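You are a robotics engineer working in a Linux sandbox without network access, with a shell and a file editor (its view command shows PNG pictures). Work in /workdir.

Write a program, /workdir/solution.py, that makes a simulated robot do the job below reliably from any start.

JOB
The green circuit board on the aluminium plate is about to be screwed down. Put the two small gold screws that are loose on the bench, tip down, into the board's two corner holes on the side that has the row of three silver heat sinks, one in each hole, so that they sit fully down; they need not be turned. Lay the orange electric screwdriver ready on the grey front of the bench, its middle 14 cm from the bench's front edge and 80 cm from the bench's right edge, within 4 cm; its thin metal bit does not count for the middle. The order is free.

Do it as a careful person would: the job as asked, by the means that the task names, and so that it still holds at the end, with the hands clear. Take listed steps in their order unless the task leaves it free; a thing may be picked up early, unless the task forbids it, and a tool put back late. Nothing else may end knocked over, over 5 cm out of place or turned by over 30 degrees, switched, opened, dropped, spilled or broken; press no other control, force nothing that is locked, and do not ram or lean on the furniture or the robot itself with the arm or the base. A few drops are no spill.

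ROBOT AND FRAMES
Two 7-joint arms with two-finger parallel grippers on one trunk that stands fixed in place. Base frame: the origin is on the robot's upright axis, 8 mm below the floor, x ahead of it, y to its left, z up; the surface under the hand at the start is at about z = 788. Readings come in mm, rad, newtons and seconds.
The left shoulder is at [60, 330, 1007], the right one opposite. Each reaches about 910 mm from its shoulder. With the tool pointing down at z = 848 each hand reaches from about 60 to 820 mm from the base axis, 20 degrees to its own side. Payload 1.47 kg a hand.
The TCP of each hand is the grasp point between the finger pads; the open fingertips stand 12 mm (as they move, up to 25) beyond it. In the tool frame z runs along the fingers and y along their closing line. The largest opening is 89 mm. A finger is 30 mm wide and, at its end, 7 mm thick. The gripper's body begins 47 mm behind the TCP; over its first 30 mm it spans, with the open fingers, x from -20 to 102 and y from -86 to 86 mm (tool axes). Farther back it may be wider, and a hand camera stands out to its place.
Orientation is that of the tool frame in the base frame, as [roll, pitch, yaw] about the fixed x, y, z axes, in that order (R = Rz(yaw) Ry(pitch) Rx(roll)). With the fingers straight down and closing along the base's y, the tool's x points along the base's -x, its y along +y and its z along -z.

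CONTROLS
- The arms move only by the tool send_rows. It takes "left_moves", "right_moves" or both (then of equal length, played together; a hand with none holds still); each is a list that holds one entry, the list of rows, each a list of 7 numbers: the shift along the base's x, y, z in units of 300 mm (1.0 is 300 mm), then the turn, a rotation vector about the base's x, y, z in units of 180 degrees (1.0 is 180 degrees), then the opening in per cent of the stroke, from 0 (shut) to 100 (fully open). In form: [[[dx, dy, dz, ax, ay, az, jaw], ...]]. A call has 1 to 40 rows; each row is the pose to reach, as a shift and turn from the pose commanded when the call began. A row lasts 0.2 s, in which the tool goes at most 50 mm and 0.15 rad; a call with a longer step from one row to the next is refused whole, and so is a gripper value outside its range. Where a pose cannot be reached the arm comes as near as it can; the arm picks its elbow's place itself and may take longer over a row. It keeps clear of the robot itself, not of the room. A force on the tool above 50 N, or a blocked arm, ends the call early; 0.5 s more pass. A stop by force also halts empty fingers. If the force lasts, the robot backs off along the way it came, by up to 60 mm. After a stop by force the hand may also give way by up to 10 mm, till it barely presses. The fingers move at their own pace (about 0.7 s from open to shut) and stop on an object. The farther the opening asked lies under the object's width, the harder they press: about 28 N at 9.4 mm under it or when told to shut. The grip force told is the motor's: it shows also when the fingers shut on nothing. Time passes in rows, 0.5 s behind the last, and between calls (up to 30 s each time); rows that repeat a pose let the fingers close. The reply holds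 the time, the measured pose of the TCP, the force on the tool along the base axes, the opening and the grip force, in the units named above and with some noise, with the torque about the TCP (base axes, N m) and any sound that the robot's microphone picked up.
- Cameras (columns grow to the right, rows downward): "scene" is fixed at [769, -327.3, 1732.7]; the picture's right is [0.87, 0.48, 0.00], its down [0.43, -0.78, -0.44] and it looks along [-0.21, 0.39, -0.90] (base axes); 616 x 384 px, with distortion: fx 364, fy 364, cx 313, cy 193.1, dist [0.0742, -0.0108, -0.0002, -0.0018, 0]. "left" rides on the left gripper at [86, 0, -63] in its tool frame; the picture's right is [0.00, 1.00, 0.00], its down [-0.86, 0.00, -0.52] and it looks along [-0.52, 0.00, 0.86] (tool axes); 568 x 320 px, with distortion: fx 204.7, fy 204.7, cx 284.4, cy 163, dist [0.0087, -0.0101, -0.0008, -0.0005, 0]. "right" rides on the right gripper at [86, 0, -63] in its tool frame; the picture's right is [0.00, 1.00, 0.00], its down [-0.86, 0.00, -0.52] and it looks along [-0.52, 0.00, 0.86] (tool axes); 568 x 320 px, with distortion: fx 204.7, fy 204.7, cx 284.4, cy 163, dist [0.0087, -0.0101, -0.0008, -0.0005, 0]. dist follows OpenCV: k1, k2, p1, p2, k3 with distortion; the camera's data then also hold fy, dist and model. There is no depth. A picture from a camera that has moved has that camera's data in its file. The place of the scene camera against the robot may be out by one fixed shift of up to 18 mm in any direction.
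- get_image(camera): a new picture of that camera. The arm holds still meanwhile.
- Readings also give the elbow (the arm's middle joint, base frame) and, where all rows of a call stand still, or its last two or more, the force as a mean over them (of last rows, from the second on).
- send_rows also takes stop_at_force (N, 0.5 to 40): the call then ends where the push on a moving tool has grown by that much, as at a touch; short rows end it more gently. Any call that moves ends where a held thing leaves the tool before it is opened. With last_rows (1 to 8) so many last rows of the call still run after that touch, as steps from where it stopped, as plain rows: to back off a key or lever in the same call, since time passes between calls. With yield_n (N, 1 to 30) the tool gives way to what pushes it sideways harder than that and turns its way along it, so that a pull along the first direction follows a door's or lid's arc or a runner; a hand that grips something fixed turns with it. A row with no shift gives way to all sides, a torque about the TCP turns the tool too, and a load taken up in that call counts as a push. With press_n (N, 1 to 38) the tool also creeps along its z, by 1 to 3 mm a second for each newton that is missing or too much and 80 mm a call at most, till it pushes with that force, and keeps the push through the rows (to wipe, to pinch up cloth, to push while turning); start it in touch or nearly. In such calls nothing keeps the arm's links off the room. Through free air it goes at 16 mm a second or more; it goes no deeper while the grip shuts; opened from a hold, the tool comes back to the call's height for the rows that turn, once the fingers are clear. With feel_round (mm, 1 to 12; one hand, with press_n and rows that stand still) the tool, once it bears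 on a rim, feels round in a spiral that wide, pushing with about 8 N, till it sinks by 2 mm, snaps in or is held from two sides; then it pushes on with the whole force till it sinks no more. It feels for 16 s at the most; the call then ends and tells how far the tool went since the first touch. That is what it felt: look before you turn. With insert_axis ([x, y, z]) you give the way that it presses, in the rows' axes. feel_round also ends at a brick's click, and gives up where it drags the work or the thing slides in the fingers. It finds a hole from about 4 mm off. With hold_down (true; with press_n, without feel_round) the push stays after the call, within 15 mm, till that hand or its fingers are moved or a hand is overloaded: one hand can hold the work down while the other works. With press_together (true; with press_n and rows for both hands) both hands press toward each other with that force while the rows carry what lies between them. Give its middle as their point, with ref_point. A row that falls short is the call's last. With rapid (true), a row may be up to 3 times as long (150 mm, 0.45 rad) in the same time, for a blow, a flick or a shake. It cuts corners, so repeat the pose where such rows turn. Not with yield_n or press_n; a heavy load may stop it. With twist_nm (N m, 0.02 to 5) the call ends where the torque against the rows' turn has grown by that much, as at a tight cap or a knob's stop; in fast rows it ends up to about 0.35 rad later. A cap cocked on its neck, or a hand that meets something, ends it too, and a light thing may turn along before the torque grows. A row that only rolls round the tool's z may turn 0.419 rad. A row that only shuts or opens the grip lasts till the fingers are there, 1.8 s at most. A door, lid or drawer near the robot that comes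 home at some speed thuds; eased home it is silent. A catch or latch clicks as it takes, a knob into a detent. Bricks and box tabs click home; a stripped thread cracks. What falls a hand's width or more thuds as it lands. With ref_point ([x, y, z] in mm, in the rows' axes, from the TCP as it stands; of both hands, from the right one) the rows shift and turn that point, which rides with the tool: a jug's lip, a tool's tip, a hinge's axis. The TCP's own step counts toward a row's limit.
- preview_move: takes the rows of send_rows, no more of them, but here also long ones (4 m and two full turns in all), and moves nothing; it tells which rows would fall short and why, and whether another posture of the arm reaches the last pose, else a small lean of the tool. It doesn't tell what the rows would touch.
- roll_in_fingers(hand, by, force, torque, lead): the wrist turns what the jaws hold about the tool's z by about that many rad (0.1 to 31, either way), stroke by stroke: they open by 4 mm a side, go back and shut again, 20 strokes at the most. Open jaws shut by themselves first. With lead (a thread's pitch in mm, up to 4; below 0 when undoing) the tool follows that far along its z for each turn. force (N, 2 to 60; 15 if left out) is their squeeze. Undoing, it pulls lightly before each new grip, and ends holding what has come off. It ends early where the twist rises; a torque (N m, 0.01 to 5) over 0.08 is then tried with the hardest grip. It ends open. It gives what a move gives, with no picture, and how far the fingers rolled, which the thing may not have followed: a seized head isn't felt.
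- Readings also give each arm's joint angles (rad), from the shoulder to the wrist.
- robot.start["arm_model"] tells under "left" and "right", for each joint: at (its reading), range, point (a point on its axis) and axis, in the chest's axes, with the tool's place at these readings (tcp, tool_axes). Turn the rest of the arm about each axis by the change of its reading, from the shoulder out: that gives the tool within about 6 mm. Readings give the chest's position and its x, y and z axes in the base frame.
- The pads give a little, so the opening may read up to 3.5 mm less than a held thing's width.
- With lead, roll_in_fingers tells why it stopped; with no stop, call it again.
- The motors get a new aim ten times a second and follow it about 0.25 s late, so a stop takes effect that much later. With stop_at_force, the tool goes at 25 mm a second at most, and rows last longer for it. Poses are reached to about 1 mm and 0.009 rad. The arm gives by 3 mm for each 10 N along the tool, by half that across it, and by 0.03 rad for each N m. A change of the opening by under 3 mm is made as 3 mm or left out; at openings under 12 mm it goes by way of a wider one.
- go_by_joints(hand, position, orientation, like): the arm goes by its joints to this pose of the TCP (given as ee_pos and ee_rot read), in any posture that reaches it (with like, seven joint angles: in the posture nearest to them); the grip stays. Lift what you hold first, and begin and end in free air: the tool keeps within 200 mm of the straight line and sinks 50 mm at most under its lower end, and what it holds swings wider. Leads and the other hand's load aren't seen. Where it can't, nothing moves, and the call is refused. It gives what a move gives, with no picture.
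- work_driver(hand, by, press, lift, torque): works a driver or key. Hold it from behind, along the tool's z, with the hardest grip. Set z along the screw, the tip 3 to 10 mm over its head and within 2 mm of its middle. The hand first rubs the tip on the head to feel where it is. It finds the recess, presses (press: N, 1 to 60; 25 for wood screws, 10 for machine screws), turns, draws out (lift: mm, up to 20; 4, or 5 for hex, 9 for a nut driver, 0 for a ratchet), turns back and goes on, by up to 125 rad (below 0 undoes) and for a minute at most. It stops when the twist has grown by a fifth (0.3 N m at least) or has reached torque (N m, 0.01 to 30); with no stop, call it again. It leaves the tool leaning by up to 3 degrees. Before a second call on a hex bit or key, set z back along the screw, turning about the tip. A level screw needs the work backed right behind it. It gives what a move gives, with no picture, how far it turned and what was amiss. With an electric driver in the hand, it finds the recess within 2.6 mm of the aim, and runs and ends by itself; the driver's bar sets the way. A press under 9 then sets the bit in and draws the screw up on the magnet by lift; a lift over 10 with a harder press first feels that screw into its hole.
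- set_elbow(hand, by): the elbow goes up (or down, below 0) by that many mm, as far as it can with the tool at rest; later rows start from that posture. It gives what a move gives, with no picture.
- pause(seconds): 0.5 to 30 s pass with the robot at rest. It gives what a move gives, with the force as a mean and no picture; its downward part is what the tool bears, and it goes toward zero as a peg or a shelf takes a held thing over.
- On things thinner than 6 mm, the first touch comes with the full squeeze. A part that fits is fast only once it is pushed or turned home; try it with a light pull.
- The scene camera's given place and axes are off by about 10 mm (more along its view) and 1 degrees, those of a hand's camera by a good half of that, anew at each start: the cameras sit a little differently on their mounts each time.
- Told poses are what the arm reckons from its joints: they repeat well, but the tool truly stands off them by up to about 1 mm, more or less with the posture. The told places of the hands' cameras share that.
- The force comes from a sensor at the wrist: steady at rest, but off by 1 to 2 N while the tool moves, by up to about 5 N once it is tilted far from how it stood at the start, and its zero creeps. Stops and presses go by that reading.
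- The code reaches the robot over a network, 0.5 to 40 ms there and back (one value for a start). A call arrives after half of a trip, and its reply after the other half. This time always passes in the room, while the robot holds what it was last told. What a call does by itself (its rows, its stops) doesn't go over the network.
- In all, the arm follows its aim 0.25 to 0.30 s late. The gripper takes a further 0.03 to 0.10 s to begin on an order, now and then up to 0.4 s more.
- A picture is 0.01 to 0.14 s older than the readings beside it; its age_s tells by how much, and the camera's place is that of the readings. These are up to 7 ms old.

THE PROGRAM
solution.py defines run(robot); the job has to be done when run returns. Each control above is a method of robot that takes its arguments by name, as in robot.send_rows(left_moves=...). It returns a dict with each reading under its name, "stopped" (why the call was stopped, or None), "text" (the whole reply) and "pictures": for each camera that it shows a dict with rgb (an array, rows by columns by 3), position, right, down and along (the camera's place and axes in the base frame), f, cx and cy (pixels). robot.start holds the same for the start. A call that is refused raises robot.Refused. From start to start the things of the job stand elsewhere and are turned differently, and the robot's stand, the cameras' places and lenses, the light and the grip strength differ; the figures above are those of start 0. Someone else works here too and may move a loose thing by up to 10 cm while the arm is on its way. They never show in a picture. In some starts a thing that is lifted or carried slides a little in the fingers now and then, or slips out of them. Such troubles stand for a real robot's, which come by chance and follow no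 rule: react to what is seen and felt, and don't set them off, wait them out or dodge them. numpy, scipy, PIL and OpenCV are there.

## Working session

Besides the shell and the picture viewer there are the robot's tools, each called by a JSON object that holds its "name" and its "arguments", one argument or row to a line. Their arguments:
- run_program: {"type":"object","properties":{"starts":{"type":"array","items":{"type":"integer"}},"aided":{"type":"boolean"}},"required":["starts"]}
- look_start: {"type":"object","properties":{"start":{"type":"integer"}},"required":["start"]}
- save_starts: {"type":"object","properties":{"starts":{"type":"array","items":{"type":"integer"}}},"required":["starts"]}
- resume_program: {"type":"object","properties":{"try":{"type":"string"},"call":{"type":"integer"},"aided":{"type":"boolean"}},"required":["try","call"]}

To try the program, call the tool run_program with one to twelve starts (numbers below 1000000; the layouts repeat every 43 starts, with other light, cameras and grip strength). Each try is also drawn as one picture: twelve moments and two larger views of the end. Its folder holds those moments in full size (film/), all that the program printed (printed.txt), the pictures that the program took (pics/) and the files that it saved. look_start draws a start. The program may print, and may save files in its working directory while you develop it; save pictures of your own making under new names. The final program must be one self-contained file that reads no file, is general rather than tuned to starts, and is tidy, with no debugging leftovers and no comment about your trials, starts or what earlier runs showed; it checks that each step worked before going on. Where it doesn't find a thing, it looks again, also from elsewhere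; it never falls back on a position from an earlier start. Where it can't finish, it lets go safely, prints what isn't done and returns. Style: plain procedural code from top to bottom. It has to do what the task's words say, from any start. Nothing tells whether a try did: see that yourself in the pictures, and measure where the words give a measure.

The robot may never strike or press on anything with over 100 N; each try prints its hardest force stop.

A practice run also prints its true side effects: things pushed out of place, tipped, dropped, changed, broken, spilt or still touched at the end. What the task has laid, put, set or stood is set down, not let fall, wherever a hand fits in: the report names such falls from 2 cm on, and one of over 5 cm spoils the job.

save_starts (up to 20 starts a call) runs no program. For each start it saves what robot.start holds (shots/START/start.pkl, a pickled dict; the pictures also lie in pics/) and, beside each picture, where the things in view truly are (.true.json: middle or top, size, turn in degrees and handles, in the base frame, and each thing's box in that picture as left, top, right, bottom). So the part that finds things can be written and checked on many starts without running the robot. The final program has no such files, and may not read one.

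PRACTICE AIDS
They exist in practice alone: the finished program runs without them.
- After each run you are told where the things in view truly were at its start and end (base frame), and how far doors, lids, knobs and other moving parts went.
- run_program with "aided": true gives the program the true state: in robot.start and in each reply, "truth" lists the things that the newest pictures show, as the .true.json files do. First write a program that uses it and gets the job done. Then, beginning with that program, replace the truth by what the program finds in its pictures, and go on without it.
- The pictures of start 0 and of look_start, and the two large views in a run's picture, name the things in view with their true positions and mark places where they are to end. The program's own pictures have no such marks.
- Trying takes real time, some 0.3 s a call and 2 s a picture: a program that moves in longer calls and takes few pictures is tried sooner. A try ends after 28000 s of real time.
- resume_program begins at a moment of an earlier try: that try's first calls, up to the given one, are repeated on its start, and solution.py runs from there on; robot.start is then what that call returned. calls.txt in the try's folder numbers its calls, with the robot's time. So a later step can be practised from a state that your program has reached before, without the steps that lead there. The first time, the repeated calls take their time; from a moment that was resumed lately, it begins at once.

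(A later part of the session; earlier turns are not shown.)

View /workdir/tmp/s.png

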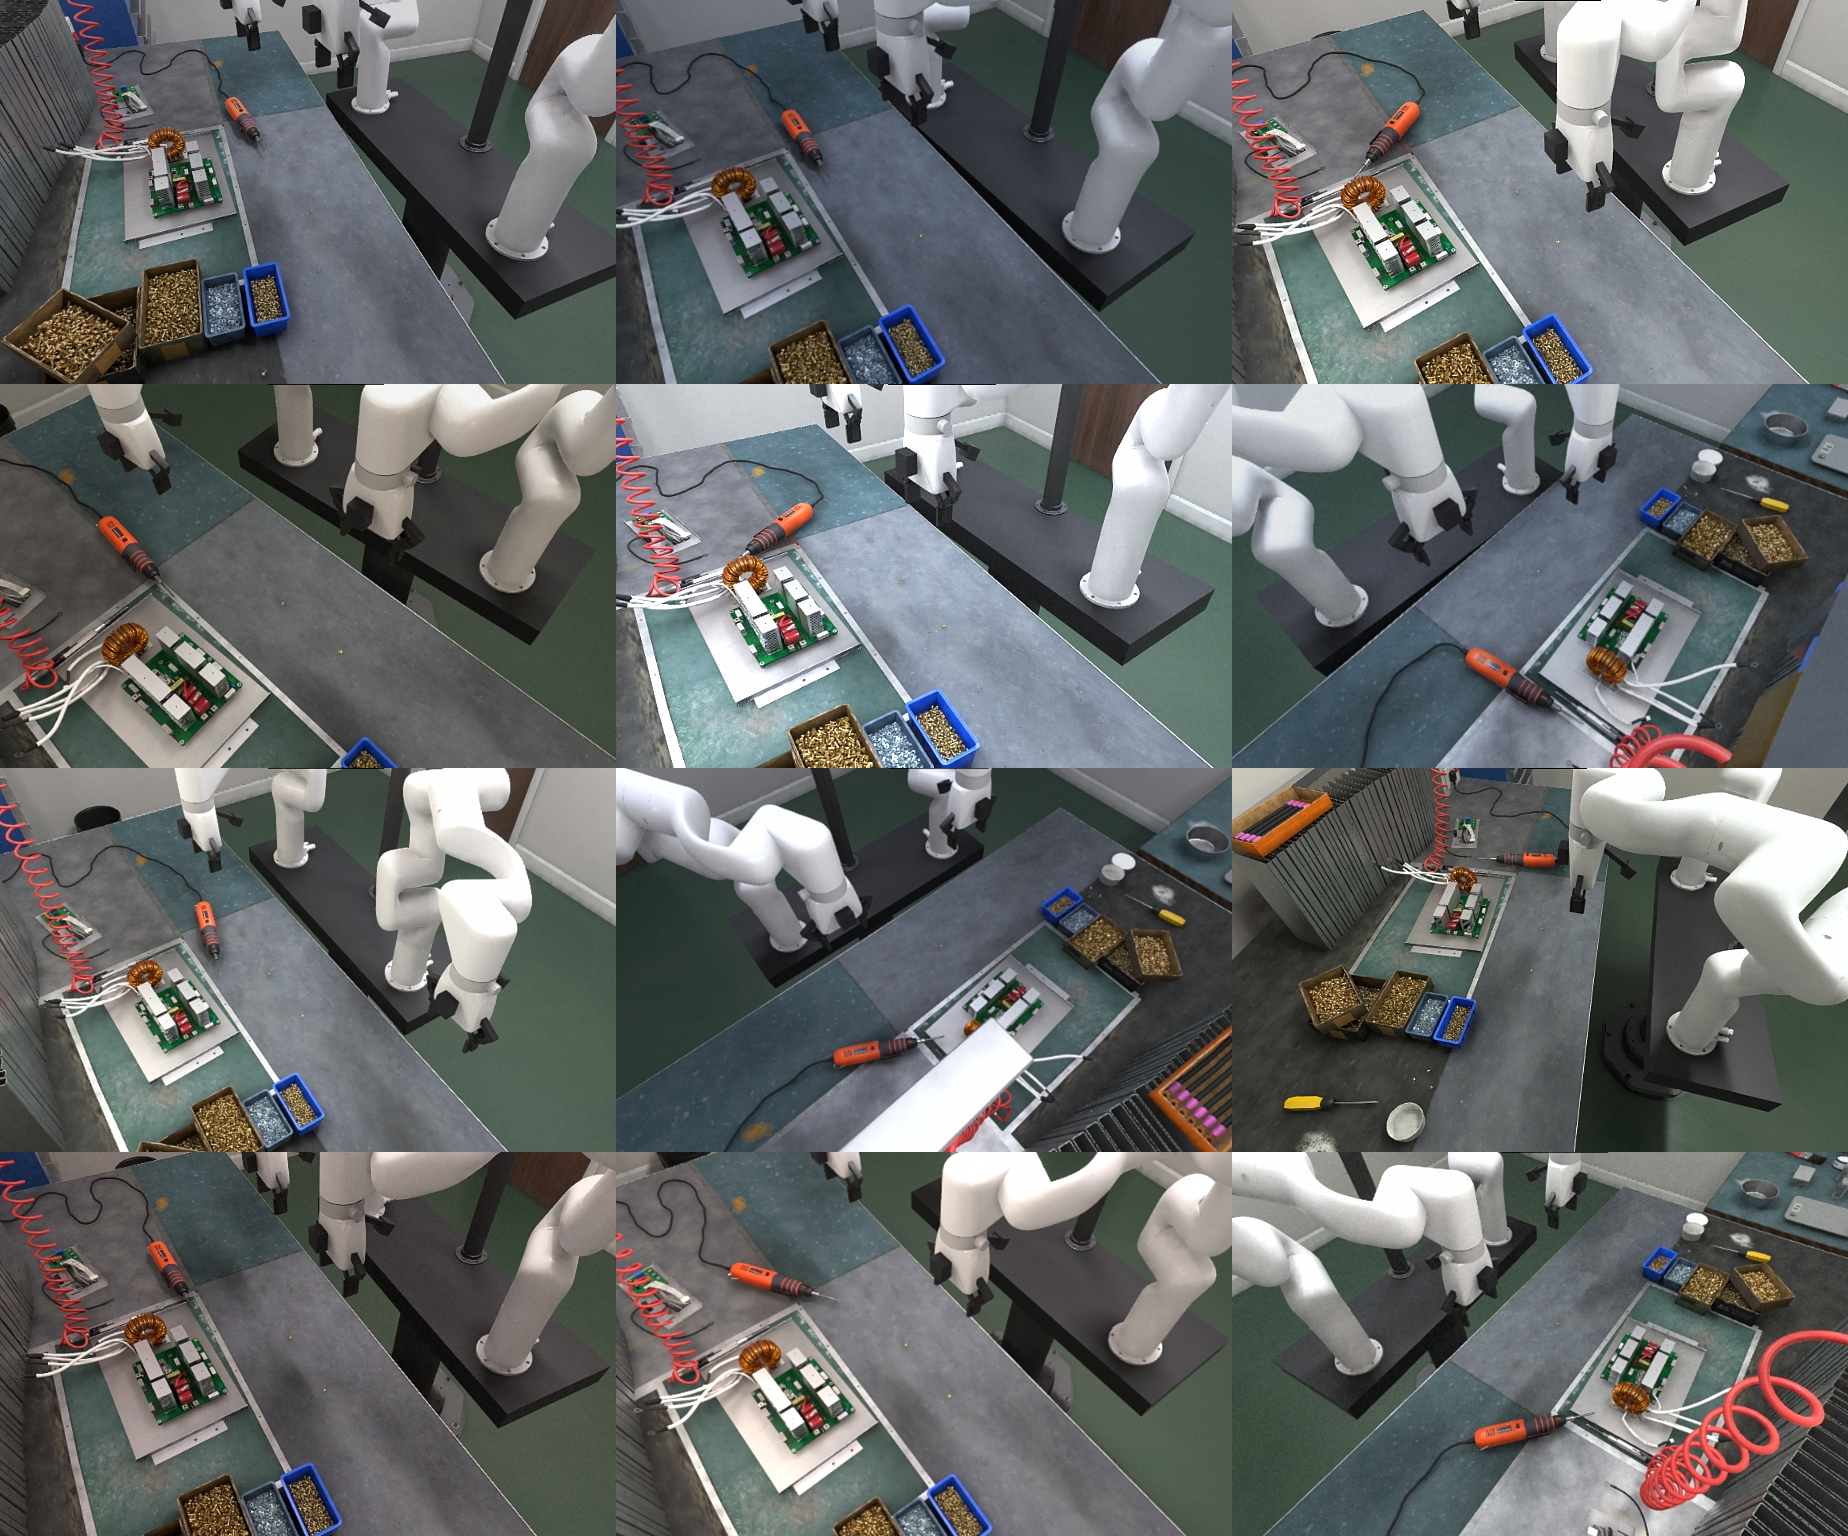

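```bash
cd /workdir; cat > lib0.py <<'E'
import pickle
import numpy as np, cv2
from scipy.spatial.transform import Rotation as Rot
DOWN=np.diag([-1.,1.,-1.])
S={}
LOG=[]
def tool_rot(yaw=0.,lean=0.):
    return Rot.from_euler('z',yaw).as_matrix()@Rot.from_euler('y',-lean).as_matrix()@DOWN
def pose(hand):
    r=S['r']; return np.array(r[hand+'_ee_pos'],float),Rot.from_euler('xyz',r[hand+'_ee_rot']).as_matrix()
def move(robot,hand,p=None,R=None,jaw=None,step=40.,hold=0,**kw):
    p0,R0=pose(hand)
    if jaw is not None: S[hand]=jaw
    d=np.zeros(3) if p is None else np.asarray(p,float)-p0
    w=np.zeros(3) if R is None else Rot.from_matrix(R@R0.T).as_rotvec()
    n=int(min(40-hold,max(1,np.ceil(np.linalg.norm(d)/step),np.ceil(np.linalg.norm(w)/.12))))
    rows=[[*(d*t/300),*(w*t/np.pi),S[hand]] for t in list(np.arange(1,n+1)/n)+[1.]*hold]
    rows=[[float(x) for x in r] for r in rows]
    S['r']=r=robot.send_rows(**{hand+'_moves':[rows]},**kw)
    p1,R1=pose(hand)
    print('move',hand,np.round(p0+d,1),'err',np.round(p1-p0-d,1),np.round(Rot.from_matrix(R1@(R0 if R is None else R).T).as_rotvec(),3),'F',r[hand+'_force'],'w',r[hand+'_width'],r[hand+'_grasp_force'],r['stopped'],list(r.get('pictures',{})))
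    return r
def snap(robot,cam,tag=''):
    r=robot.get_image(camera=cam)
    LOG.append(dict(tag=tag,cam=cam,r=r,last={k:v for k,v in S['r'].items() if k!='pictures'}))
    return r
def dump():
    pickle.dump(LOG,open('log.pkl','wb'))
def truth(r,name):
    return [t for t in r['truth'] if t['name']==name]
E
cat lib0.py > solution.py; cat >> solution.py <<'E'
def run(robot):
    S.update(r=robot.start,left=100,right=100)
    print(robot.start['truth'])
    g=truth(robot.start,'grey bench front')[0]
    yaw=np.radians(g['yaw']+90); B=Rot.from_euler('z',yaw).as_matrix(); o=np.array(g['top'])
    hl=np.array(truth(robot.start,'near left screw hole')[0]['top']); hr=np.array(truth(robot.start,'near right screw hole')[0]['top'])
    s1=o+B@[40,30,5]; s2=o+B@[40,-140,5]
    drv=np.array(truth(robot.start,'electric screwdriver')[0]['centre'])
    try:
        r=move(robot,'right',drv+[0,0,140],tool_rot(yaw)); print(r['text'])
        r=snap(robot,'right','driver'); print(r['text'], list(r))
        move(robot,'right',[350,-600,1080],tool_rot(yaw)); snap(robot,'right','edge')
        move(robot,'left',s1+[0,0,100],tool_rot(yaw),jaw=30); snap(robot,'left','s100')
        move(robot,'left',s1+[0,0,35],tool_rot(yaw),jaw=15); snap(robot,'left','s35')
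        move(robot,'left',s1+[0,0,40],tool_rot(yaw,.35),jaw=15); snap(robot,'left','s35lean')
        move(robot,'left',s1+[40,0,45],tool_rot(yaw,.5),jaw=0,hold=3); snap(robot,'left','s35lean')
        move(robot,'left',s1+[40,0,120],tool_rot(yaw,.35),jaw=100)
        move(robot,'left',(hl+hr)/2+[-20,0,120],tool_rot(yaw,.2)); snap(robot,'left','board')
        move(robot,'left',hl+[20,0,100],tool_rot(yaw,.3)); snap(robot,'left','hl')
        move(robot,'left',hl+[-20,0,50],tool_rot(yaw,.35)); snap(robot,'left','hl')
        snap(robot,'scene')
        move(robot,'left',hl+[-40,0,100],tool_rot(yaw,.35))
        move(robot,'left',hr+[20,0,100],tool_rot(yaw,.35)); snap(robot,'left','hr')
        move(robot,'left',hr+[-20,0,50],tool_rot(yaw,.35)); snap(robot,'left','hr')
        move(robot,'left',hr+[-60,0,120],tool_rot(yaw,.35))
        move(robot,'left',[450,50,950],tool_rot(0,0),jaw=8)
        Rr=Rot.from_euler('x',1.2).as_matrix()@tool_rot(np.pi/2)
        move(robot,'right',[450,-300,1000],tool_rot(np.pi/2,.5))
        move(robot,'right',[450,-70,1000],tool_rot(np.pi/2,1.0)); snap(robot,'right','fingers')
        move(robot,'left',[450,50,950],tool_rot(-np.pi/2,0),jaw=8); snap(robot,'right','fingers')
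    finally: dump()
E
```

```text
(no output)
```

{"name": "run_program", "arguments": {
  "starts": [0],
  "aided": true
}}

```text
start 0: the program ran to its end; ended at 34 s after 32 calls; force stops 0; side effects: none; picture: runs/002_start0/film.png
truly, at the start (base frame, mm): near left screw hole top [707.0, 196.0, 797.0], turned -94.0 degrees; near right screw hole top [704.0, 29.0, 797.0], turned -94.0 degrees; electric screwdriver middle [589.0, -227.0, 810.0], turned -95.0 degrees; grey bench front top [480.0, 275.0, 788.0], turned -94.0 degrees; direction switch middle [586.0, -223.0, 834.0], slid to 0.0 (shut 0.0, open 9.0); torque ring middle [596.0, -126.0, 810.0], turned to -0.0 degrees (shut -60.0, open 60.0); screwdriver bit middle [600.0, -85.0, 810.0], turned to -0.0 degrees (shut 0.0, open 360.0); screwdriver trigger middle [616.0, -183.0, 810.0], turned to -0.0 degrees (shut 0.0, open 6.0); air screwdriver bit middle [768.0, -116.0, 796.0], turned to 0.0 degrees (shut 0.0, open 360.0); aluminium chassis plate middle [797.0, 86.0, 835.0], turned -91.0 degrees
truly, at the end (base frame, mm): near left screw hole top [707.0, 196.0, 797.0], turned -94.0 degrees; near right screw hole top [704.0, 29.0, 797.0], turned -94.0 degrees; electric screwdriver middle [589.0, -227.0, 810.0], turned -95.0 degrees; grey bench front top [480.0, 275.0, 788.0], turned -94.0 degrees; screwdriver bit middle [600.0, -85.0, 810.0], turned to -0.0 degrees (shut 0.0, open 360.0); torque ring middle [596.0, -126.0, 810.0], turned to -0.0 degrees (shut -60.0, open 60.0); screwdriver trigger middle [616.0, -183.0, 810.0], turned to -0.0 degrees (shut 0.0, open 6.0); power board middle [778.0, 111.0, 827.0], turned -91.0 degrees; aluminium chassis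 plate middle [797.0, 86.0, 835.0], turned -91.0 degrees; air screwdriver bit middle [768.0, -116.0, 796.0], turned to 0.0 degrees (shut 0.0, open 360.0); thermistor wire middle [848.0, 1.0, 843.0]; sensor lead middle [846.0, -77.0, 803.0]; sensor lead middle [846.0, -80.0, 803.0]
truly, parts that move: direction switch slides from 0 (shut) to 9 (open) mm: 0 at the start, 0 to 0 on the way, 0 at the end; torque ring turns from -60 (shut) to 60 (open) degrees: -0 at the start, -0 to -0 on the way, -0 at the end; screwdriver bit turns from 0 (shut) to 360 (open) degrees: -0 at the start, -0 to -0 on the way, -0 at the end; screwdriver trigger turns from 0 (shut) to 6 (open) degrees: -0 at the start, -0 to -0 on the way, -0 at the end; air screwdriver bit turns from 0 (shut) to 360 (open) degrees: 0 at the start, 0 to 0 on the way, 0 at the end; air screwdriver lever turns from 0 (shut) to 6 (open) degrees: -0 at the start, -0 to -0 on the way, -0 at the end
e: 0.1
left_joint angles: [1.581, -0.742, -0.867, 2.061, -0.541, 1.609, -2.295]
left_elbow: [102.0, 503.0, 1246.2]
right_ee_pos: [588.7, -227.1, 951.1]
right_ee_rot: [3.14, 0.0, 3.073]
right_force: [0.2, -0.1, -0.2]
right_torque: [0.01, 0.02, 0.01]
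right_width: 88.9
right_grasp_force: 0.1
right_joint angles: [0.562, 0.26, -0.414, 1.785, 0.117, 1.119, -2.964]
right_elbow: [174.0, -282.7, 1278.0]
right joints allow a turn about the tool's z of: [6.283, 0.0]
chest position: [0.1, 0.1, 1007.1]
chest axes: [[1.0, 0.0, 0.0], [0.0, 1.0, 0.0], [0.0, 0.0, 1.0]]
taken ['stopped', 'text', 'taken', 'truth', 'pictures']
move right [ 350. -600. 1080.] err [ 0.5  0.9 -1.7] [ 0.005 -0.002  0.003] F [-0.2, 0.1, 0.0] w 88.9 0.1 None []
move left [522.  302.1 893. ] err [-0.5  0.1  0.1] [-0.     0.002  0.   ] F [-0.3, -0.1, 0.1] w 26.9 0.0 None []
move left [522.  302.1 828. ] err [ 0.2 -1.1  0.3] [-0.     0.002 -0.002] F [-0.3, -0.4, -0.2] w 12.9 0.0 None []
move left [522.  302.1 833. ] err [ 0.4  0.8 -0.1] [-0.001 -0.003  0.001] F [0.1, 0.3, -0.5] w 12.9 0.2 None []
move left [562.  302.1 838. ] err [-0.5 -0.4 -0.3] [ 0.001 -0.001  0.002] F [0.3, 0.8, -0.9] w 0.0 22.8 None []
move left [562.  302.1 913. ] err [ 0.2  0.5 -0.2] [-0.001 -0.004  0.002] F [0.1, 0.4, -0.6] w 88.9 0.1 None []
move left [685.5 112.5 917. ] err [0.3 1.5 0.8] [-0.003  0.002 -0.002] F [0.1, 0.0, -0.4] w 88.9 0.0 None []
move left [727. 196. 897.] err [-0.3 -2.6  0. ] [0.006 0.003 0.   ] F [0.2, 0.3, -0.6] w 88.9 0.1 None []
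move left [687. 196. 847.] err [ 0.5  0.5 -0.4] [-0.003  0.003  0.002] F [0.2, 0.3, -0.6] w 88.9 0.0 None []
move left [667. 196. 897.] err [-0.1  0.6 -0.6] [ 0.001 -0.006  0.001] F [0.0, 0.4, -0.6] w 88.9 0.1 None []
move left [724.  29. 897.] err [ 0.  -0.4 -0.2] [-0.002  0.001 -0.003] F [0.1, 0.2, -0.6] w 88.9 0.0 None []
move left [684.  29. 847.] err [0.  0.6 0.9] [-0.002 -0.003 -0.   ] F [-0.1, 0.3, -0.6] w 88.9 0.0 None []
move left [644.  29. 917.] err [-0.5 -0.7 -0.9] [ 0.005  0.003 -0.002] F [-0.4, 0.1, -0.5] w 88.9 0.0 None []
move left [450.  50. 950.] err [1.2 0.7 0.1] [ 0.    -0.004  0.002] F [0.0, 0.1, -0.3] w 7.0 0.0 None []
move right [ 450. -300. 1000.] err [ -42.  -123.9   33.7] [-0.16   0.169 -0.667] F [0.3, 0.0, -0.9] w 88.9 0.1 None []
move right [ 450.  -70. 1000.] err [ -39.8 -342.8   33.8] [-0.621  0.331 -0.601] F [0.3, -0.1, -0.4] w 88.9 0.1 None []
move left [450.  50. 950.] err [-0.8  0.2  0.4] [0.002 0.001 0.14 ] F [-0.3, -0.5, 0.1] w 7.0 0.0 None []
```

```bash
cd /workdir; ls -R runs/002_start0 | head -70; cat runs/002_start0/calls.txt | cut -c1-150| head -8; cat > tmp/mont.py <<'E'
import sys,pickle,numpy as np,cv2
def mont(ims,cols,scale=1,out='/workdir/tmp/m.png',interp=cv2.INTER_CUBIC):
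    ims=[cv2.resize(np.ascontiguousarray(i),None,fx=scale,fy=scale,interpolation=interp) for i in ims]
    ims=[i if i.ndim==3 else np.dstack([i]*3) for i in ims]
    h=max(i.shape[0] for i in ims);w=max(i.shape[1] for i in ims)
    rows=-(-len(ims)//cols); M=np.zeros((rows*h,cols*w,3),np.uint8)
    for k,i in enumerate(ims): M[k//cols*h:k//cols*h+i.shape[0],k%cols*w:k%cols*w+i.shape[1]]=i
    cv2.imwrite(out,M[...,::-1])
if __name__=='__main__':
    L=pickle.load(open(sys.argv[1]+'/log.pkl','rb'))
    idx=[int(a) for a in sys.argv[4:]] or range(len(L))
    mont([L[i]['r']['pictures'][L[i]['cam']]['rgb'] for i in idx],int(sys.argv[2]),float(sys.argv[3]))
E
python3 tmp/mont.py runs/002_start0 2 1.6 0 1 2 3 4 5; cp tmp/m.png tmp/m1.png;  python3 tmp/mont.py runs/002_start0 2 1.6 6 7 8 9 10 11
```

```text
runs/002_start0:
calls.txt
film
film.png
log.pkl
pics
printed.txt
solution.py

runs/002_start0/film:
00_0s.png
01_5s.png
02_5s.png
03_11s.png
04_17s.png
05_17s.png
06_19s.png
07_19s.png
08_25s.png
09_34s.png
10_34s.png
11_34s.png

runs/002_start0/pics:
000_left.json
000_left.png
000_right.json
000_right.png
000_scene.json
000_scene.png
002_right.json
002_right.png
005_right.json
005_right.png
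007_left.json
007_left.png
009_left.json
009_left.png
011_left.json
011_left.png
014_left.json
014_left.png
017_left.json
017_left.png
020_left.json
020_left.png
022_left.json
022_left.png
023_scene.json
023_scene.png
026_left.json
026_left.png
028_left.json
028_left.png
034_right.json
034_right.png
037_right.json
037_right.png
1 2.4 s send_rows
2 2.4 s get_image
3 5.4 s send_rows
4 5.4 s get_image
5 7.2 s send_rows
6 7.2 s get_image
7 8.2 s send_rows
8 8.2 s get_image
```

View /workdir/tmp/m1.png

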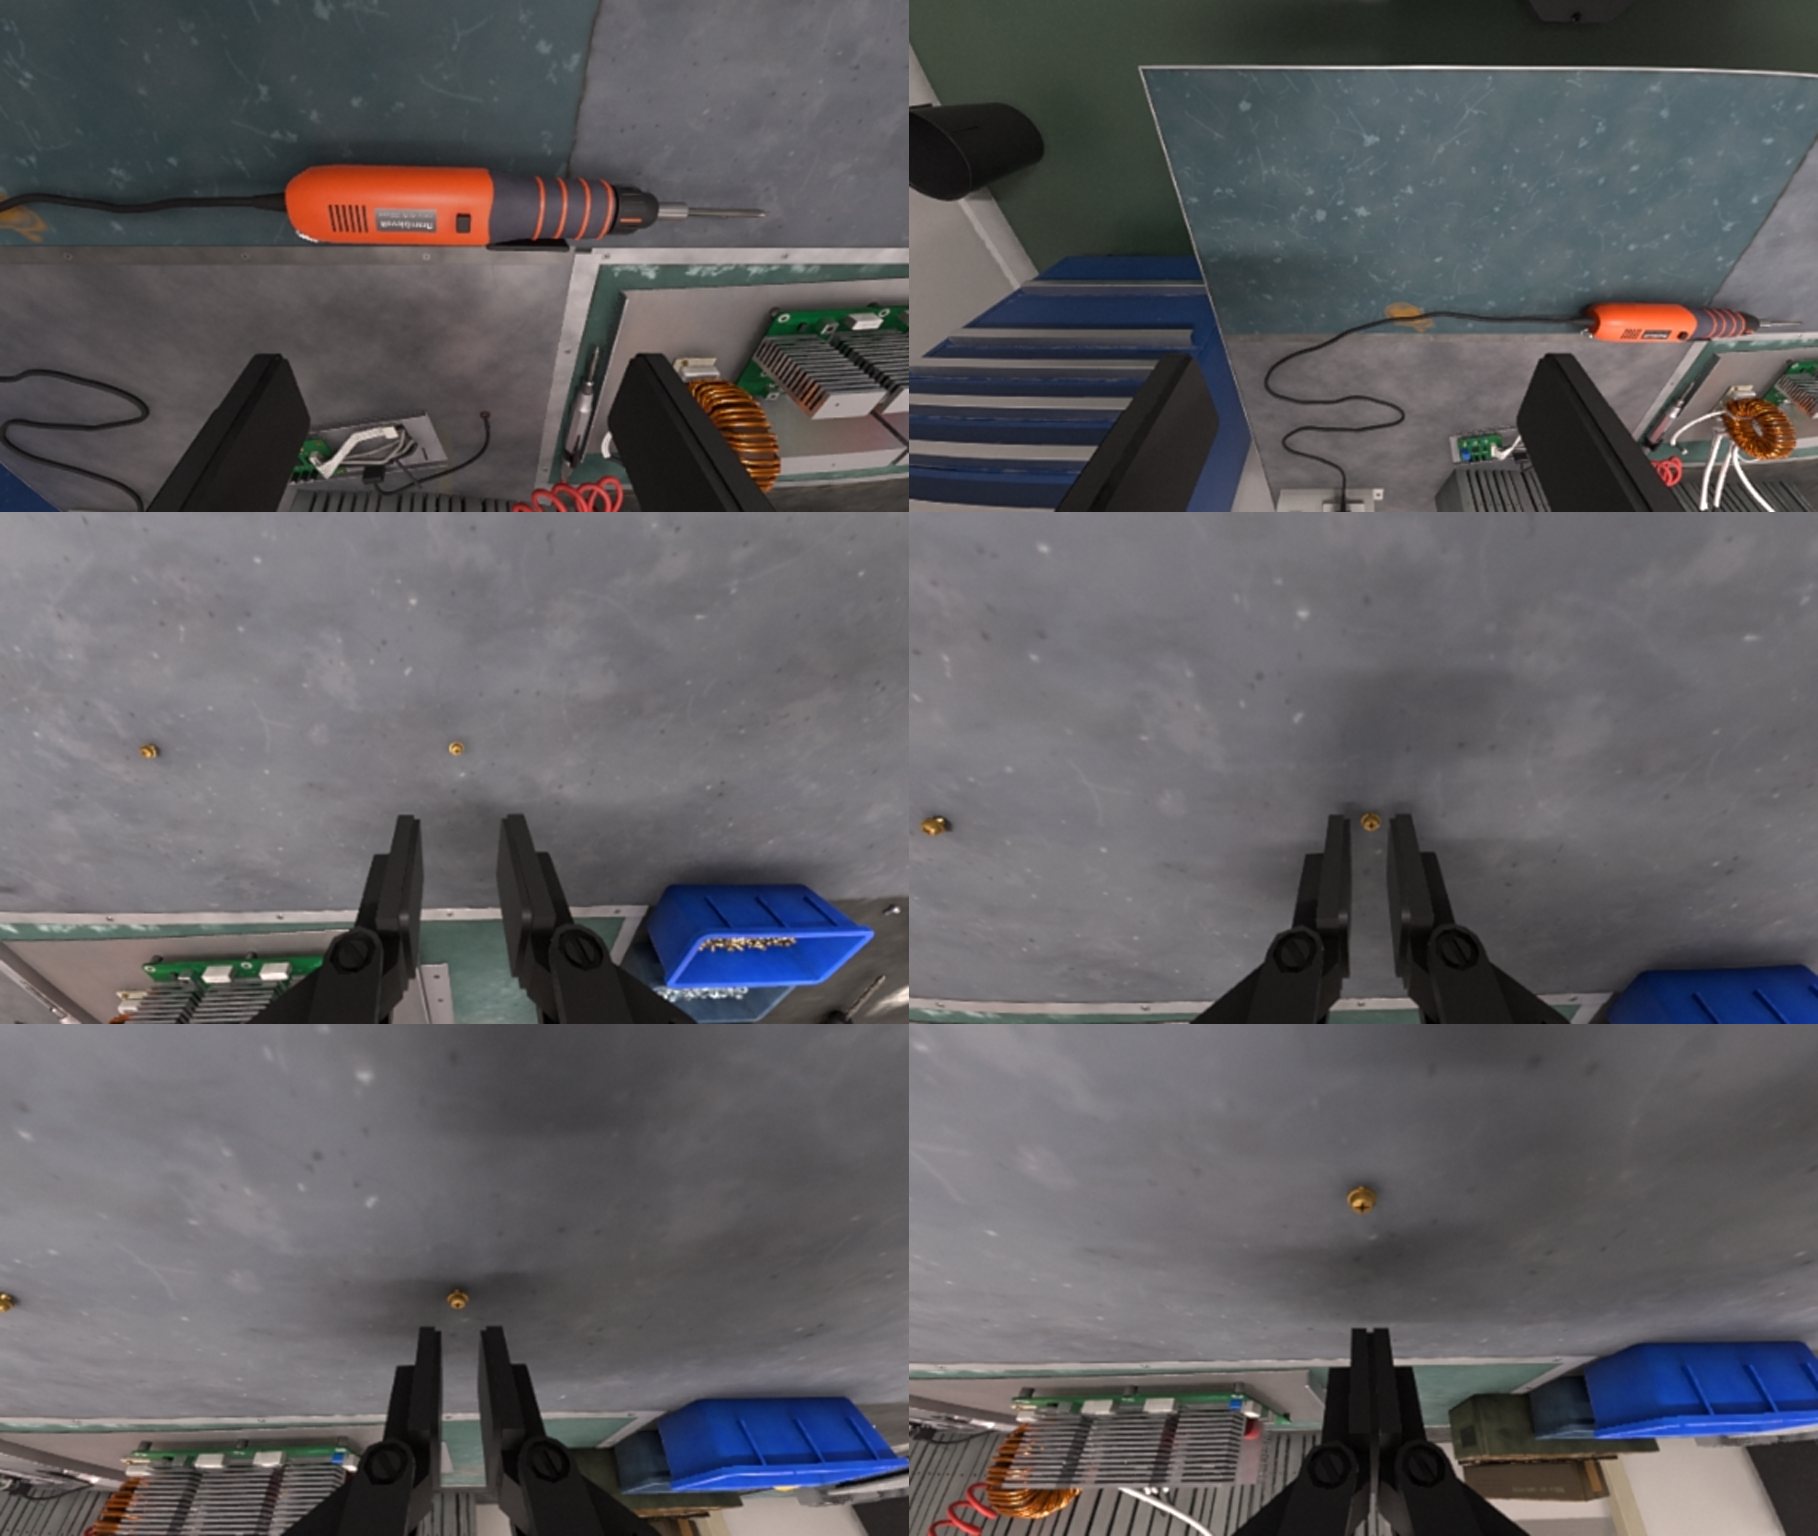

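View /workdir/tmp/m.png

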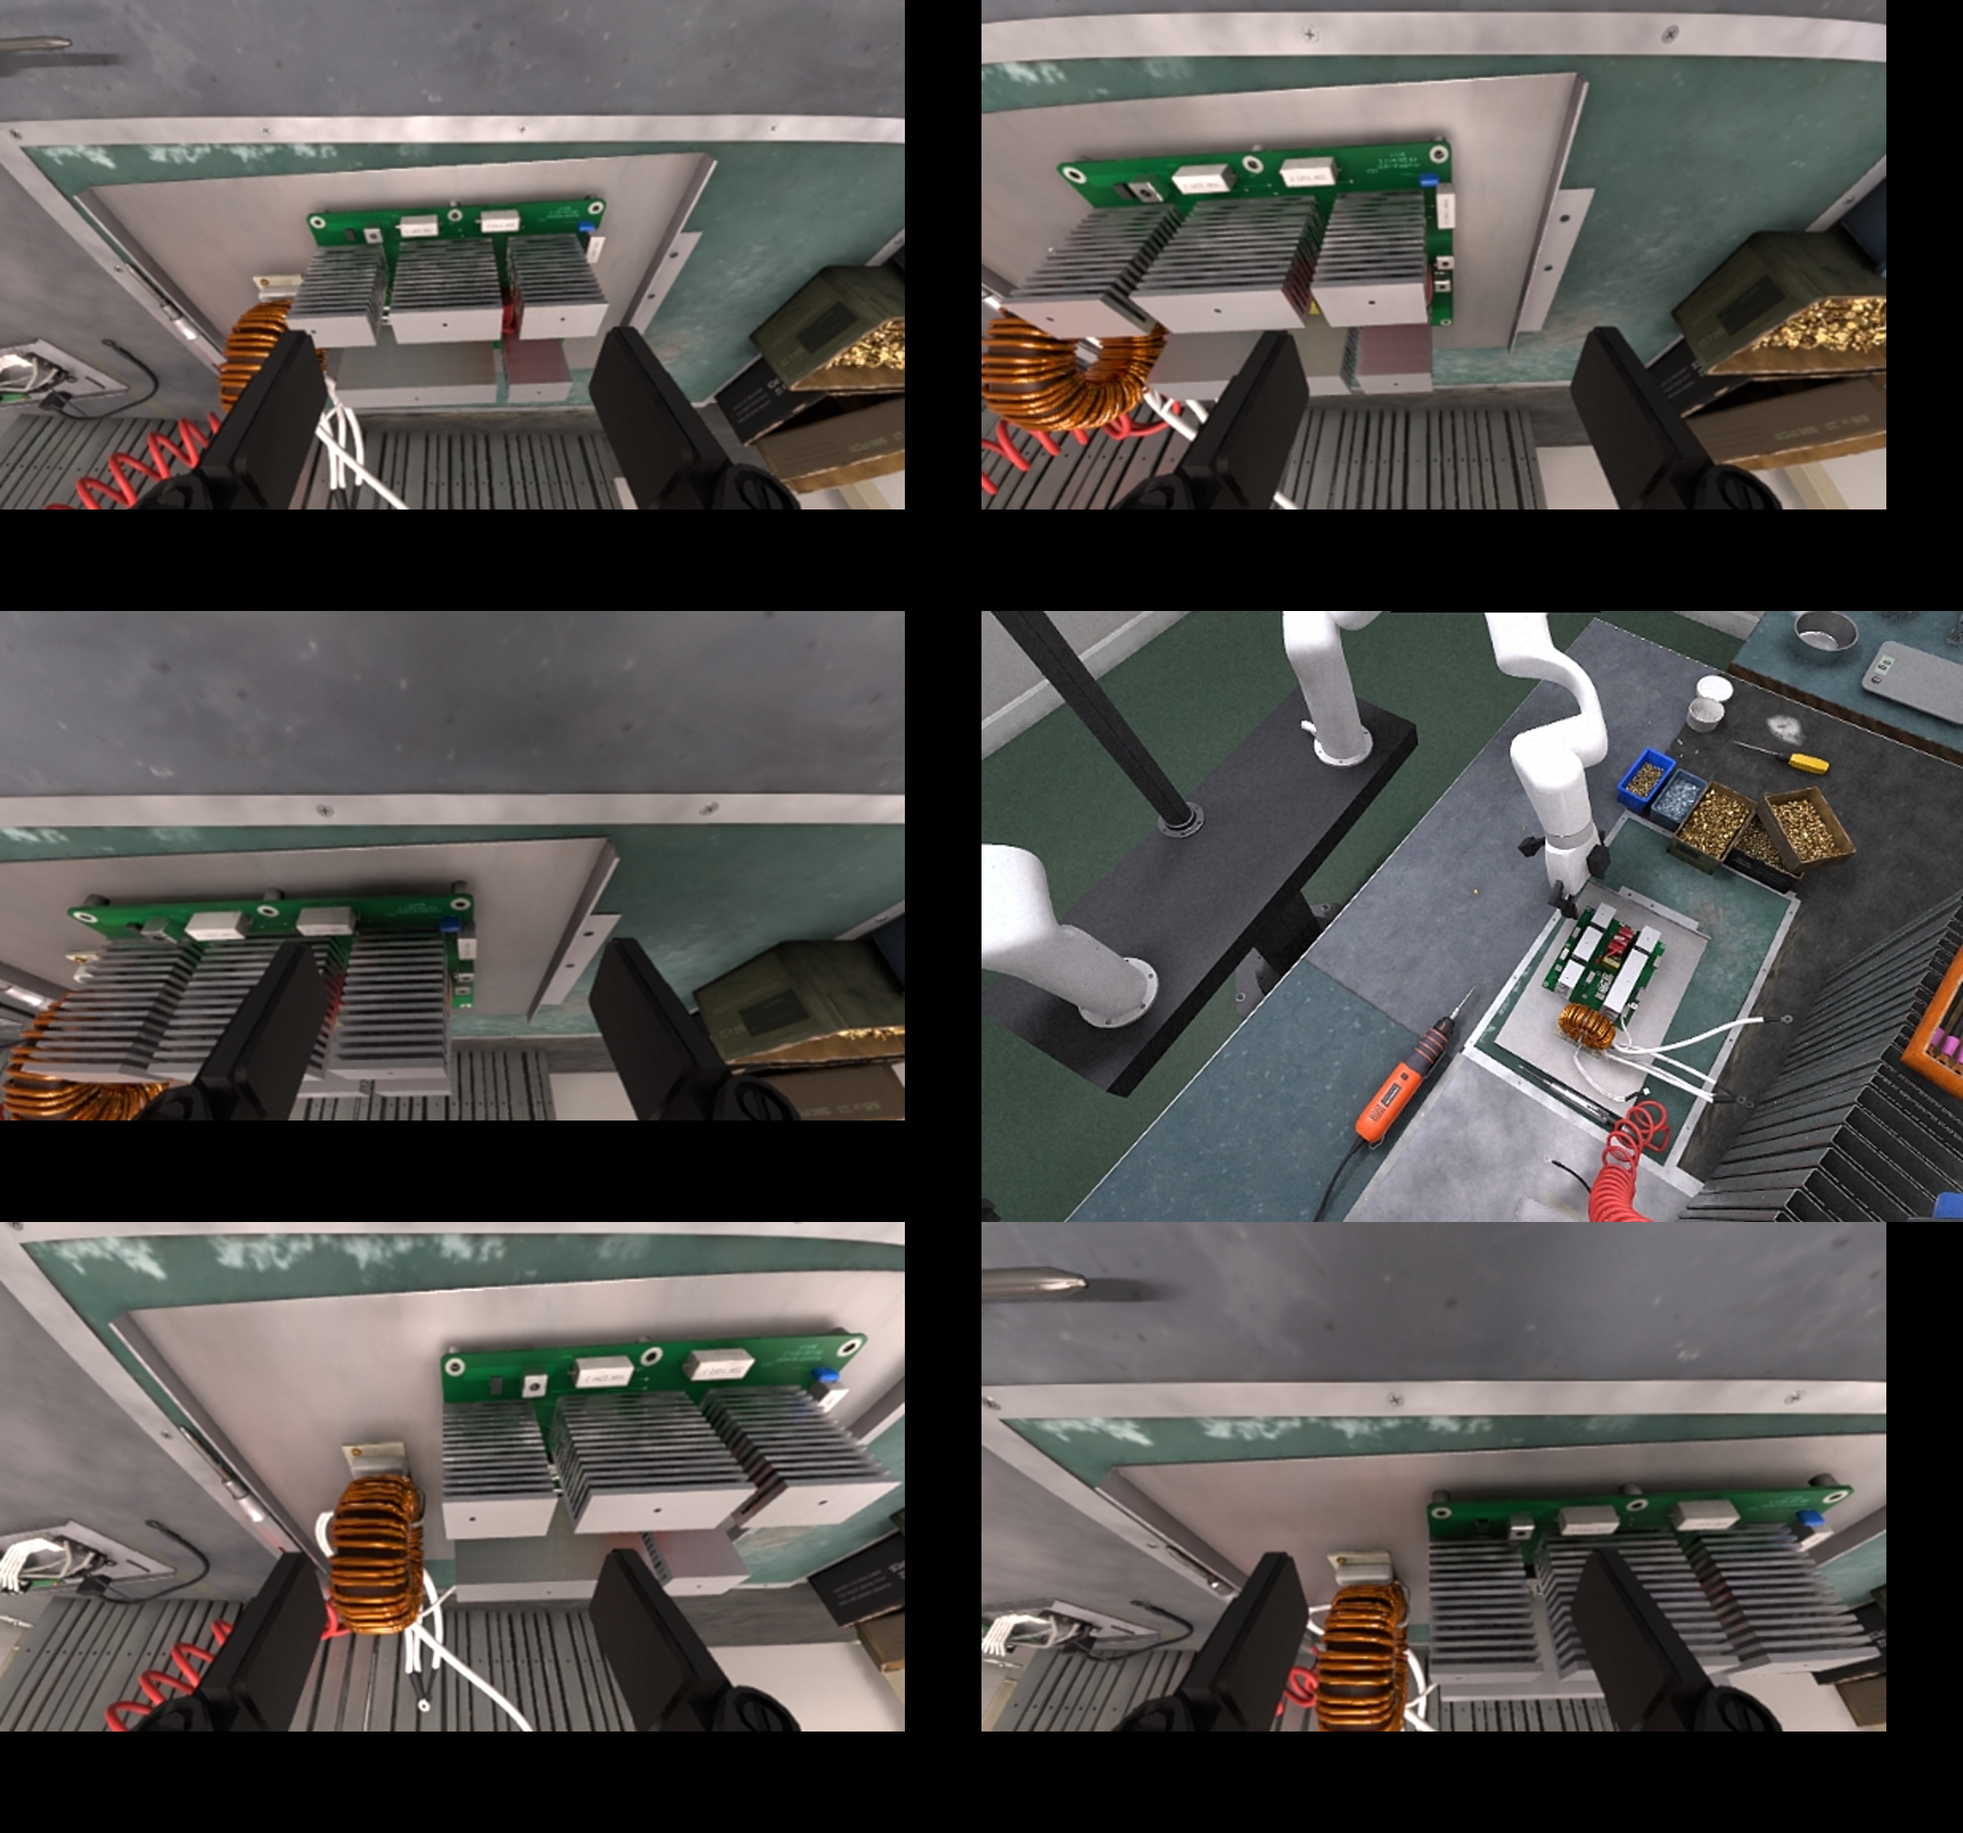

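```bash
cd /workdir; cat > tmp/a.py <<'E'
import sys; sys.path.insert(0,'tmp')
from mont import *
from scipy.spatial.transform import Rotation as Rot
L=pickle.load(open('runs/002_start0/log.pkl','rb'))
im=lambda i:L[i]['r']['pictures'][L[i]['cam']]['rgb']
def crop(i,x,y,r=24):
    return cv2.getRectSubPix(np.ascontiguousarray(im(i)),(2*r+1,2*r+1),(x,y))
mont([crop(2,285,148),crop(3,289,194),crop(3,20,196),crop(4,286,180),crop(5,283,110),crop(7,287,97),crop(8,289,184),crop(10,285,91)],4,9)
for l in L:
    if l['cam']=='scene':continue
    p=l['r']['pictures'][l['cam']]; h=l['cam']
    P=np.array(l['last'][h+'_ee_pos']);R=Rot.from_euler('xyz',l['last'][h+'_ee_rot']).as_matrix()
    print(l['tag'],np.round(R.T@(p['position']-P),2),np.round(R.T@p['along'],4),np.round(R.T@p['right'],4),p['age_s'],l['r']['taken'])
print([t for t in L[5]['r']['truth'] if 'screw' in t['name']])
import json
for i in range(20):
    s=pickle.load(open(f'shots/{i}/start.pkl','rb'))
    th={}
    for c in ['scene','left','right']:
        for t in json.load(open(f'shots/{i}/pics/000_{c}.true.json'))['things']: th[t['name']]=t
    hl=np.array(th['near left screw hole']['top']);hr=np.array(th['near right screw hole']['top']);o=np.array(th['grey bench front']['top'])
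    d=hr-o; yaw=np.arctan2(d[1],d[0])-np.arctan2(-231,239)
    B=Rot.from_euler('z',yaw).as_matrix()
    out=''
    for h in ['left']:
        p=s['pictures'][h];P=np.array(s[h+'_ee_pos']);R=Rot.from_euler('xyz',s[h+'_ee_rot']).as_matrix()
        out+=f"{np.round(R.T@(p['position']-P),1)} {np.round(R.T@p['along'],3)} {p['f']} {p['dist'][:2]}"
    print(i,round(np.degrees(yaw),1),np.round(B.T@(hl-o)),np.round(B.T@(th['electric screwdriver']['centre']-o)),out,s['left_joint angles'][-1],s['right_joint angles'][-1],s['left_ee_rot'][2],s['right_ee_rot'][2])
E
python3 tmp/a.py; grep -v "^\[" runs/002_start0/printed.txt | head -12
```

```text
driver [ 86.63  -0.94 -62.6 ] [-0.5167  0.0026  0.8561] [ 0.0024  1.     -0.0015] 0.019 
edge [ 86.59  -0.82 -62.78] [-5.160e-01  8.000e-04  8.566e-01] [ 1.4e-03  1.0e+00 -1.0e-04] 0.031 
s100 [ 87.48   0.6  -61.63] [-0.517   0.0017  0.8561] [ 2.0e-04  1.0e+00 -1.9e-03] 0.039 
s35 [ 87.29   0.64 -61.73] [-0.5158  0.0018  0.8567] [ 0.0011  1.     -0.0014] 0.039 
s35lean [ 87.51   0.47 -62.08] [-0.5152  0.002   0.8571] [ 6.e-04  1.e+00 -2.e-03] 0.024 
s35lean [ 87.28   0.72 -61.7 ] [-0.5156  0.0009  0.8568] [ 3.0000e-04  1.0001e+00 -9.0000e-04] 0.031 
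board [ 87.33   0.48 -61.89] [-0.5158  0.0021  0.8567] [ 0.0012  1.     -0.0018] 0.032 
hl [ 87.47   0.43 -61.59] [-0.5158  0.0014  0.8568] [ 7.0000e-04  1.0001e+00 -1.2000e-03] 0.044 
hl [ 87.41   0.61 -61.71] [-0.517   0.001   0.8559] [ 7.e-04  1.e+00 -8.e-04] 0.037 
hr [ 87.43   0.35 -61.83] [-0.5166  0.0019  0.8563] [ 0.001   1.     -0.0016] 0.046 
hr [ 87.35   0.93 -61.49] [-5.165e-01  5.000e-04  8.564e-01] [ 3.e-04  1.e+00 -3.e-04] 0.032 
fingers [ 86.46  -0.38 -62.83] [-5.160e-01  4.000e-04  8.567e-01] [ 1.e-04  1.e+00 -3.e-04] 0.025 
fingers [ 86.61  -0.33 -62.56] [-5.161e-01  5.000e-04  8.565e-01] [-0.e+00  1.e+00 -5.e-04] 0.028 
[{'name': 'board screw', 'centre': [522.0, 302.0, 786.0], 'size': [7.0, 7.0, 13.0], 'yaw': -94.0, 'tilt': 0, 'foot_top_z': [780.0, 793.0]}, {'name': 'near left screw hole', 'top': [707.0, 196.0, 797.0], 'size': [5.0, 5.0], 'yaw': -94.0}, {'name': 'near right screw hole', 'top': [704.0, 29.0, 797.0], 'size': [5.0, 5.0], 'yaw': -94.0}, {'name': 'electric screwdriver', 'centre': [589.0, -227.0, 810.0], 'size': [240.0, 50.0, 44.0], 'yaw': -95.0, 'tilt': 0, 'foot_top_z': [788.0, 832.0]}, {'name': 'dark green screw box', 'centre': [837.0, 463.0, 814.0], 'size': [160.0, 96.0, 52.0], 'yaw': -96.0, 'tilt': 0, 'foot_top_z': [788.0, 840.0]}, {'name': 'screwdriver bit', 'centre': [600.0, -85.0, 810.0], 'moves': 'turns', 'axis': [0.1, 1.0, 0.0], 'pivot': [599.0, -92.0, 810.0], 'now': -0.0, 'shut_open': [0.0, 360.0]}, {'name': 'black screw box', 'centre': [951.0, 487.0, 815.0], 'size': [152.0, 122.0, 55.0], 'yaw': -95.0, 'tilt': 0, 'foot_top_z': [788.0, 843.0]}]
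0 -3.7 [232. -64.   9.] [ 141. -494.   22.] [ 87.6   0.3 -61.7] [-0.516  0.002  0.857] 204.7 [ 0.0087 -0.0101] -2.295 -2.615 -3.138 3.141
1 -6.1 [232. -64.  10.] [ 127. -394.   22.] [ 87.6   0.4 -61.6] [-0.517 -0.001  0.856] 204.7 [ 0.0087 -0.0101] -2.463 -2.538 3.138 -3.139
2 -2.9 [232. -64.  10.] [ 138. -408.   22.] [ 85.8   0.6 -58.6] [-0.517 -0.001  0.856] 204.7 [ 0.0087 -0.0101] -2.47 -2.545 -3.14 -3.138
3 5.7 [232. -65.   9.] [ 188. -486.   22.] [ 88.4   0.6 -61. ] [-0.517  0.     0.856] 204.7 [ 0.0087 -0.0101] 2.623 -2.478 -3.141 -3.141
4 -3.2 [232. -64.   9.] [ 181. -503.   22.] [ 83.9   0.1 -55.7] [-0.516 -0.002  0.856] 204.7 [ 0.0087 -0.0101] -2.627 -2.545 3.14 3.141
5 -3.5 [231. -64.   9.] [ 194. -460.   22.] [ 87.5   0.3 -61.7] [-0.518 -0.001  0.856] 204.7 [ 0.0087 -0.0101] -2.63 -2.552 3.141 3.138
6 4.8 [231. -64.   9.] [ 168. -420.   22.] [ 87.3   0.6 -61.7] [-0.518 -0.002  0.855] 204.7 [ 0.0087 -0.0101] -2.491 -2.436 -3.141 3.142
7 1.6 [231. -64.  10.] [ 106. -384.   22.] [ 87.4   0.6 -61.6] [-0.518 -0.     0.856] 204.7 [ 0.0087 -0.0101] 2.101 -2.581 3.142 -3.142
8 1.7 [231. -64.   9.] [ 175. -506.   22.] [ 87.7   0.7 -61.5] [-0.518 -0.001  0.855] 204.7 [ 0.0087 -0.0101] -2.407 -2.539 -3.14 3.142
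9 3.5 [232. -64.  10.] [ 148. -464.   22.] [ 87.6   0.6 -61.6] [-0.517  0.     0.856] 204.7 [ 0.0087 -0.0101] -2.494 -2.548 -3.14 -3.141
10 2.6 [231. -64.   9.] [ 222. -501.   22.] [ 87.4   0.4 -61.7] [-0.516 -0.001  0.856] 204.7 [ 0.0087 -0.0101] -2.628 -2.562 -3.14 3.138
11 -0.7 [232. -64.  10.] [ 212. -491.   22.] [ 87.6   0.3 -61.7] [-0.515  0.001  0.857] 204.7 [ 0.0087 -0.0101] -2.672 -2.529 3.138 3.14
12 -2.6 [232. -64.  10.] [ 147. -487.   22.] [ 87.9   0.2 -61.5] [-0.517  0.002  0.856] 204.7 [ 0.0087 -0.0101] -2.492 -2.55 -3.142 -3.14
13 5.5 [231. -64.  10.] [ 173. -493.   22.] [ 87.7   0.4 -61.6] [-0.517  0.     0.856] 204.7 [ 0.0087 -0.0101] -2.587 -2.417 3.138 3.14
14 4.0 [232. -64.  10.] [ 111. -396.   22.] [ 87.5   0.4 -61.7] [-0.515 -0.     0.857] 204.7 [ 0.0087 -0.0101] 2.693 -2.618 -3.138 -3.14
15 -6.5 [232. -64.   9.] [ 134. -454.   22.] [ 87.4   0.8 -61.6] [-0.516  0.001  0.857] 204.7 [ 0.0087 -0.0101] -2.51 -2.559 3.142 -3.14
16 5.5 [232. -65.   9.] [ 156. -507.   22.] [ 87.2   0.5 -61.8] [-0.515  0.     0.857] 204.7 [ 0.0087 -0.0101] -2.412 -2.433 3.14 3.14
17 -1.5 [232. -64.  10.] [ 191. -488.   22.] [ 87.5   0.7 -61.5] [-0.518 -0.001  0.856] 204.7 [ 0.0087 -0.0101] -2.625 -2.436 -3.14 -3.14
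18 0.0 [231. -64.   9.] [ 129. -438.   22.] [ 87.4   0.4 -61.3] [-0.518 -0.     0.855] 204.7 [ 0.0087 -0.0101] -2.611 -2.541 -3.141 -3.142
19 -2.1 [231. -65.   9.] [ 162. -501.   22.] [ 87.3   0.6 -61.6] [-0.517 -0.     0.856] 204.7 [ 0.0087 -0.0101] -2.587 -2.346 -3.14 -3.142
move right [ 589. -227.  950.] err [-0.3 -0.1  1.1] [ 0.002 -0.     0.001] F [0.2, -0.1, -0.2] w 88.9 0.1 None []
time: 2.4
left_ee_pos: [408.2, 218.7, 1078.8]
left_ee_rot: [-3.14, 0.0, -3.138]
left_force: [-0.1, 0.1, 0.1]
left_torque: [-0.02, -0.02, 0.0]
left_width: 88.9
left_grasp_force: 0.1
left_joint angles: [1.581, -0.742, -0.867, 2.061, -0.541, 1.609, -2.295]
left_elbow: [102.0, 503.0, 1246.2]
right_ee_pos: [588.7, -227.1, 951.1]
right_ee_rot: [3.14, 0.0, 3.073]
```

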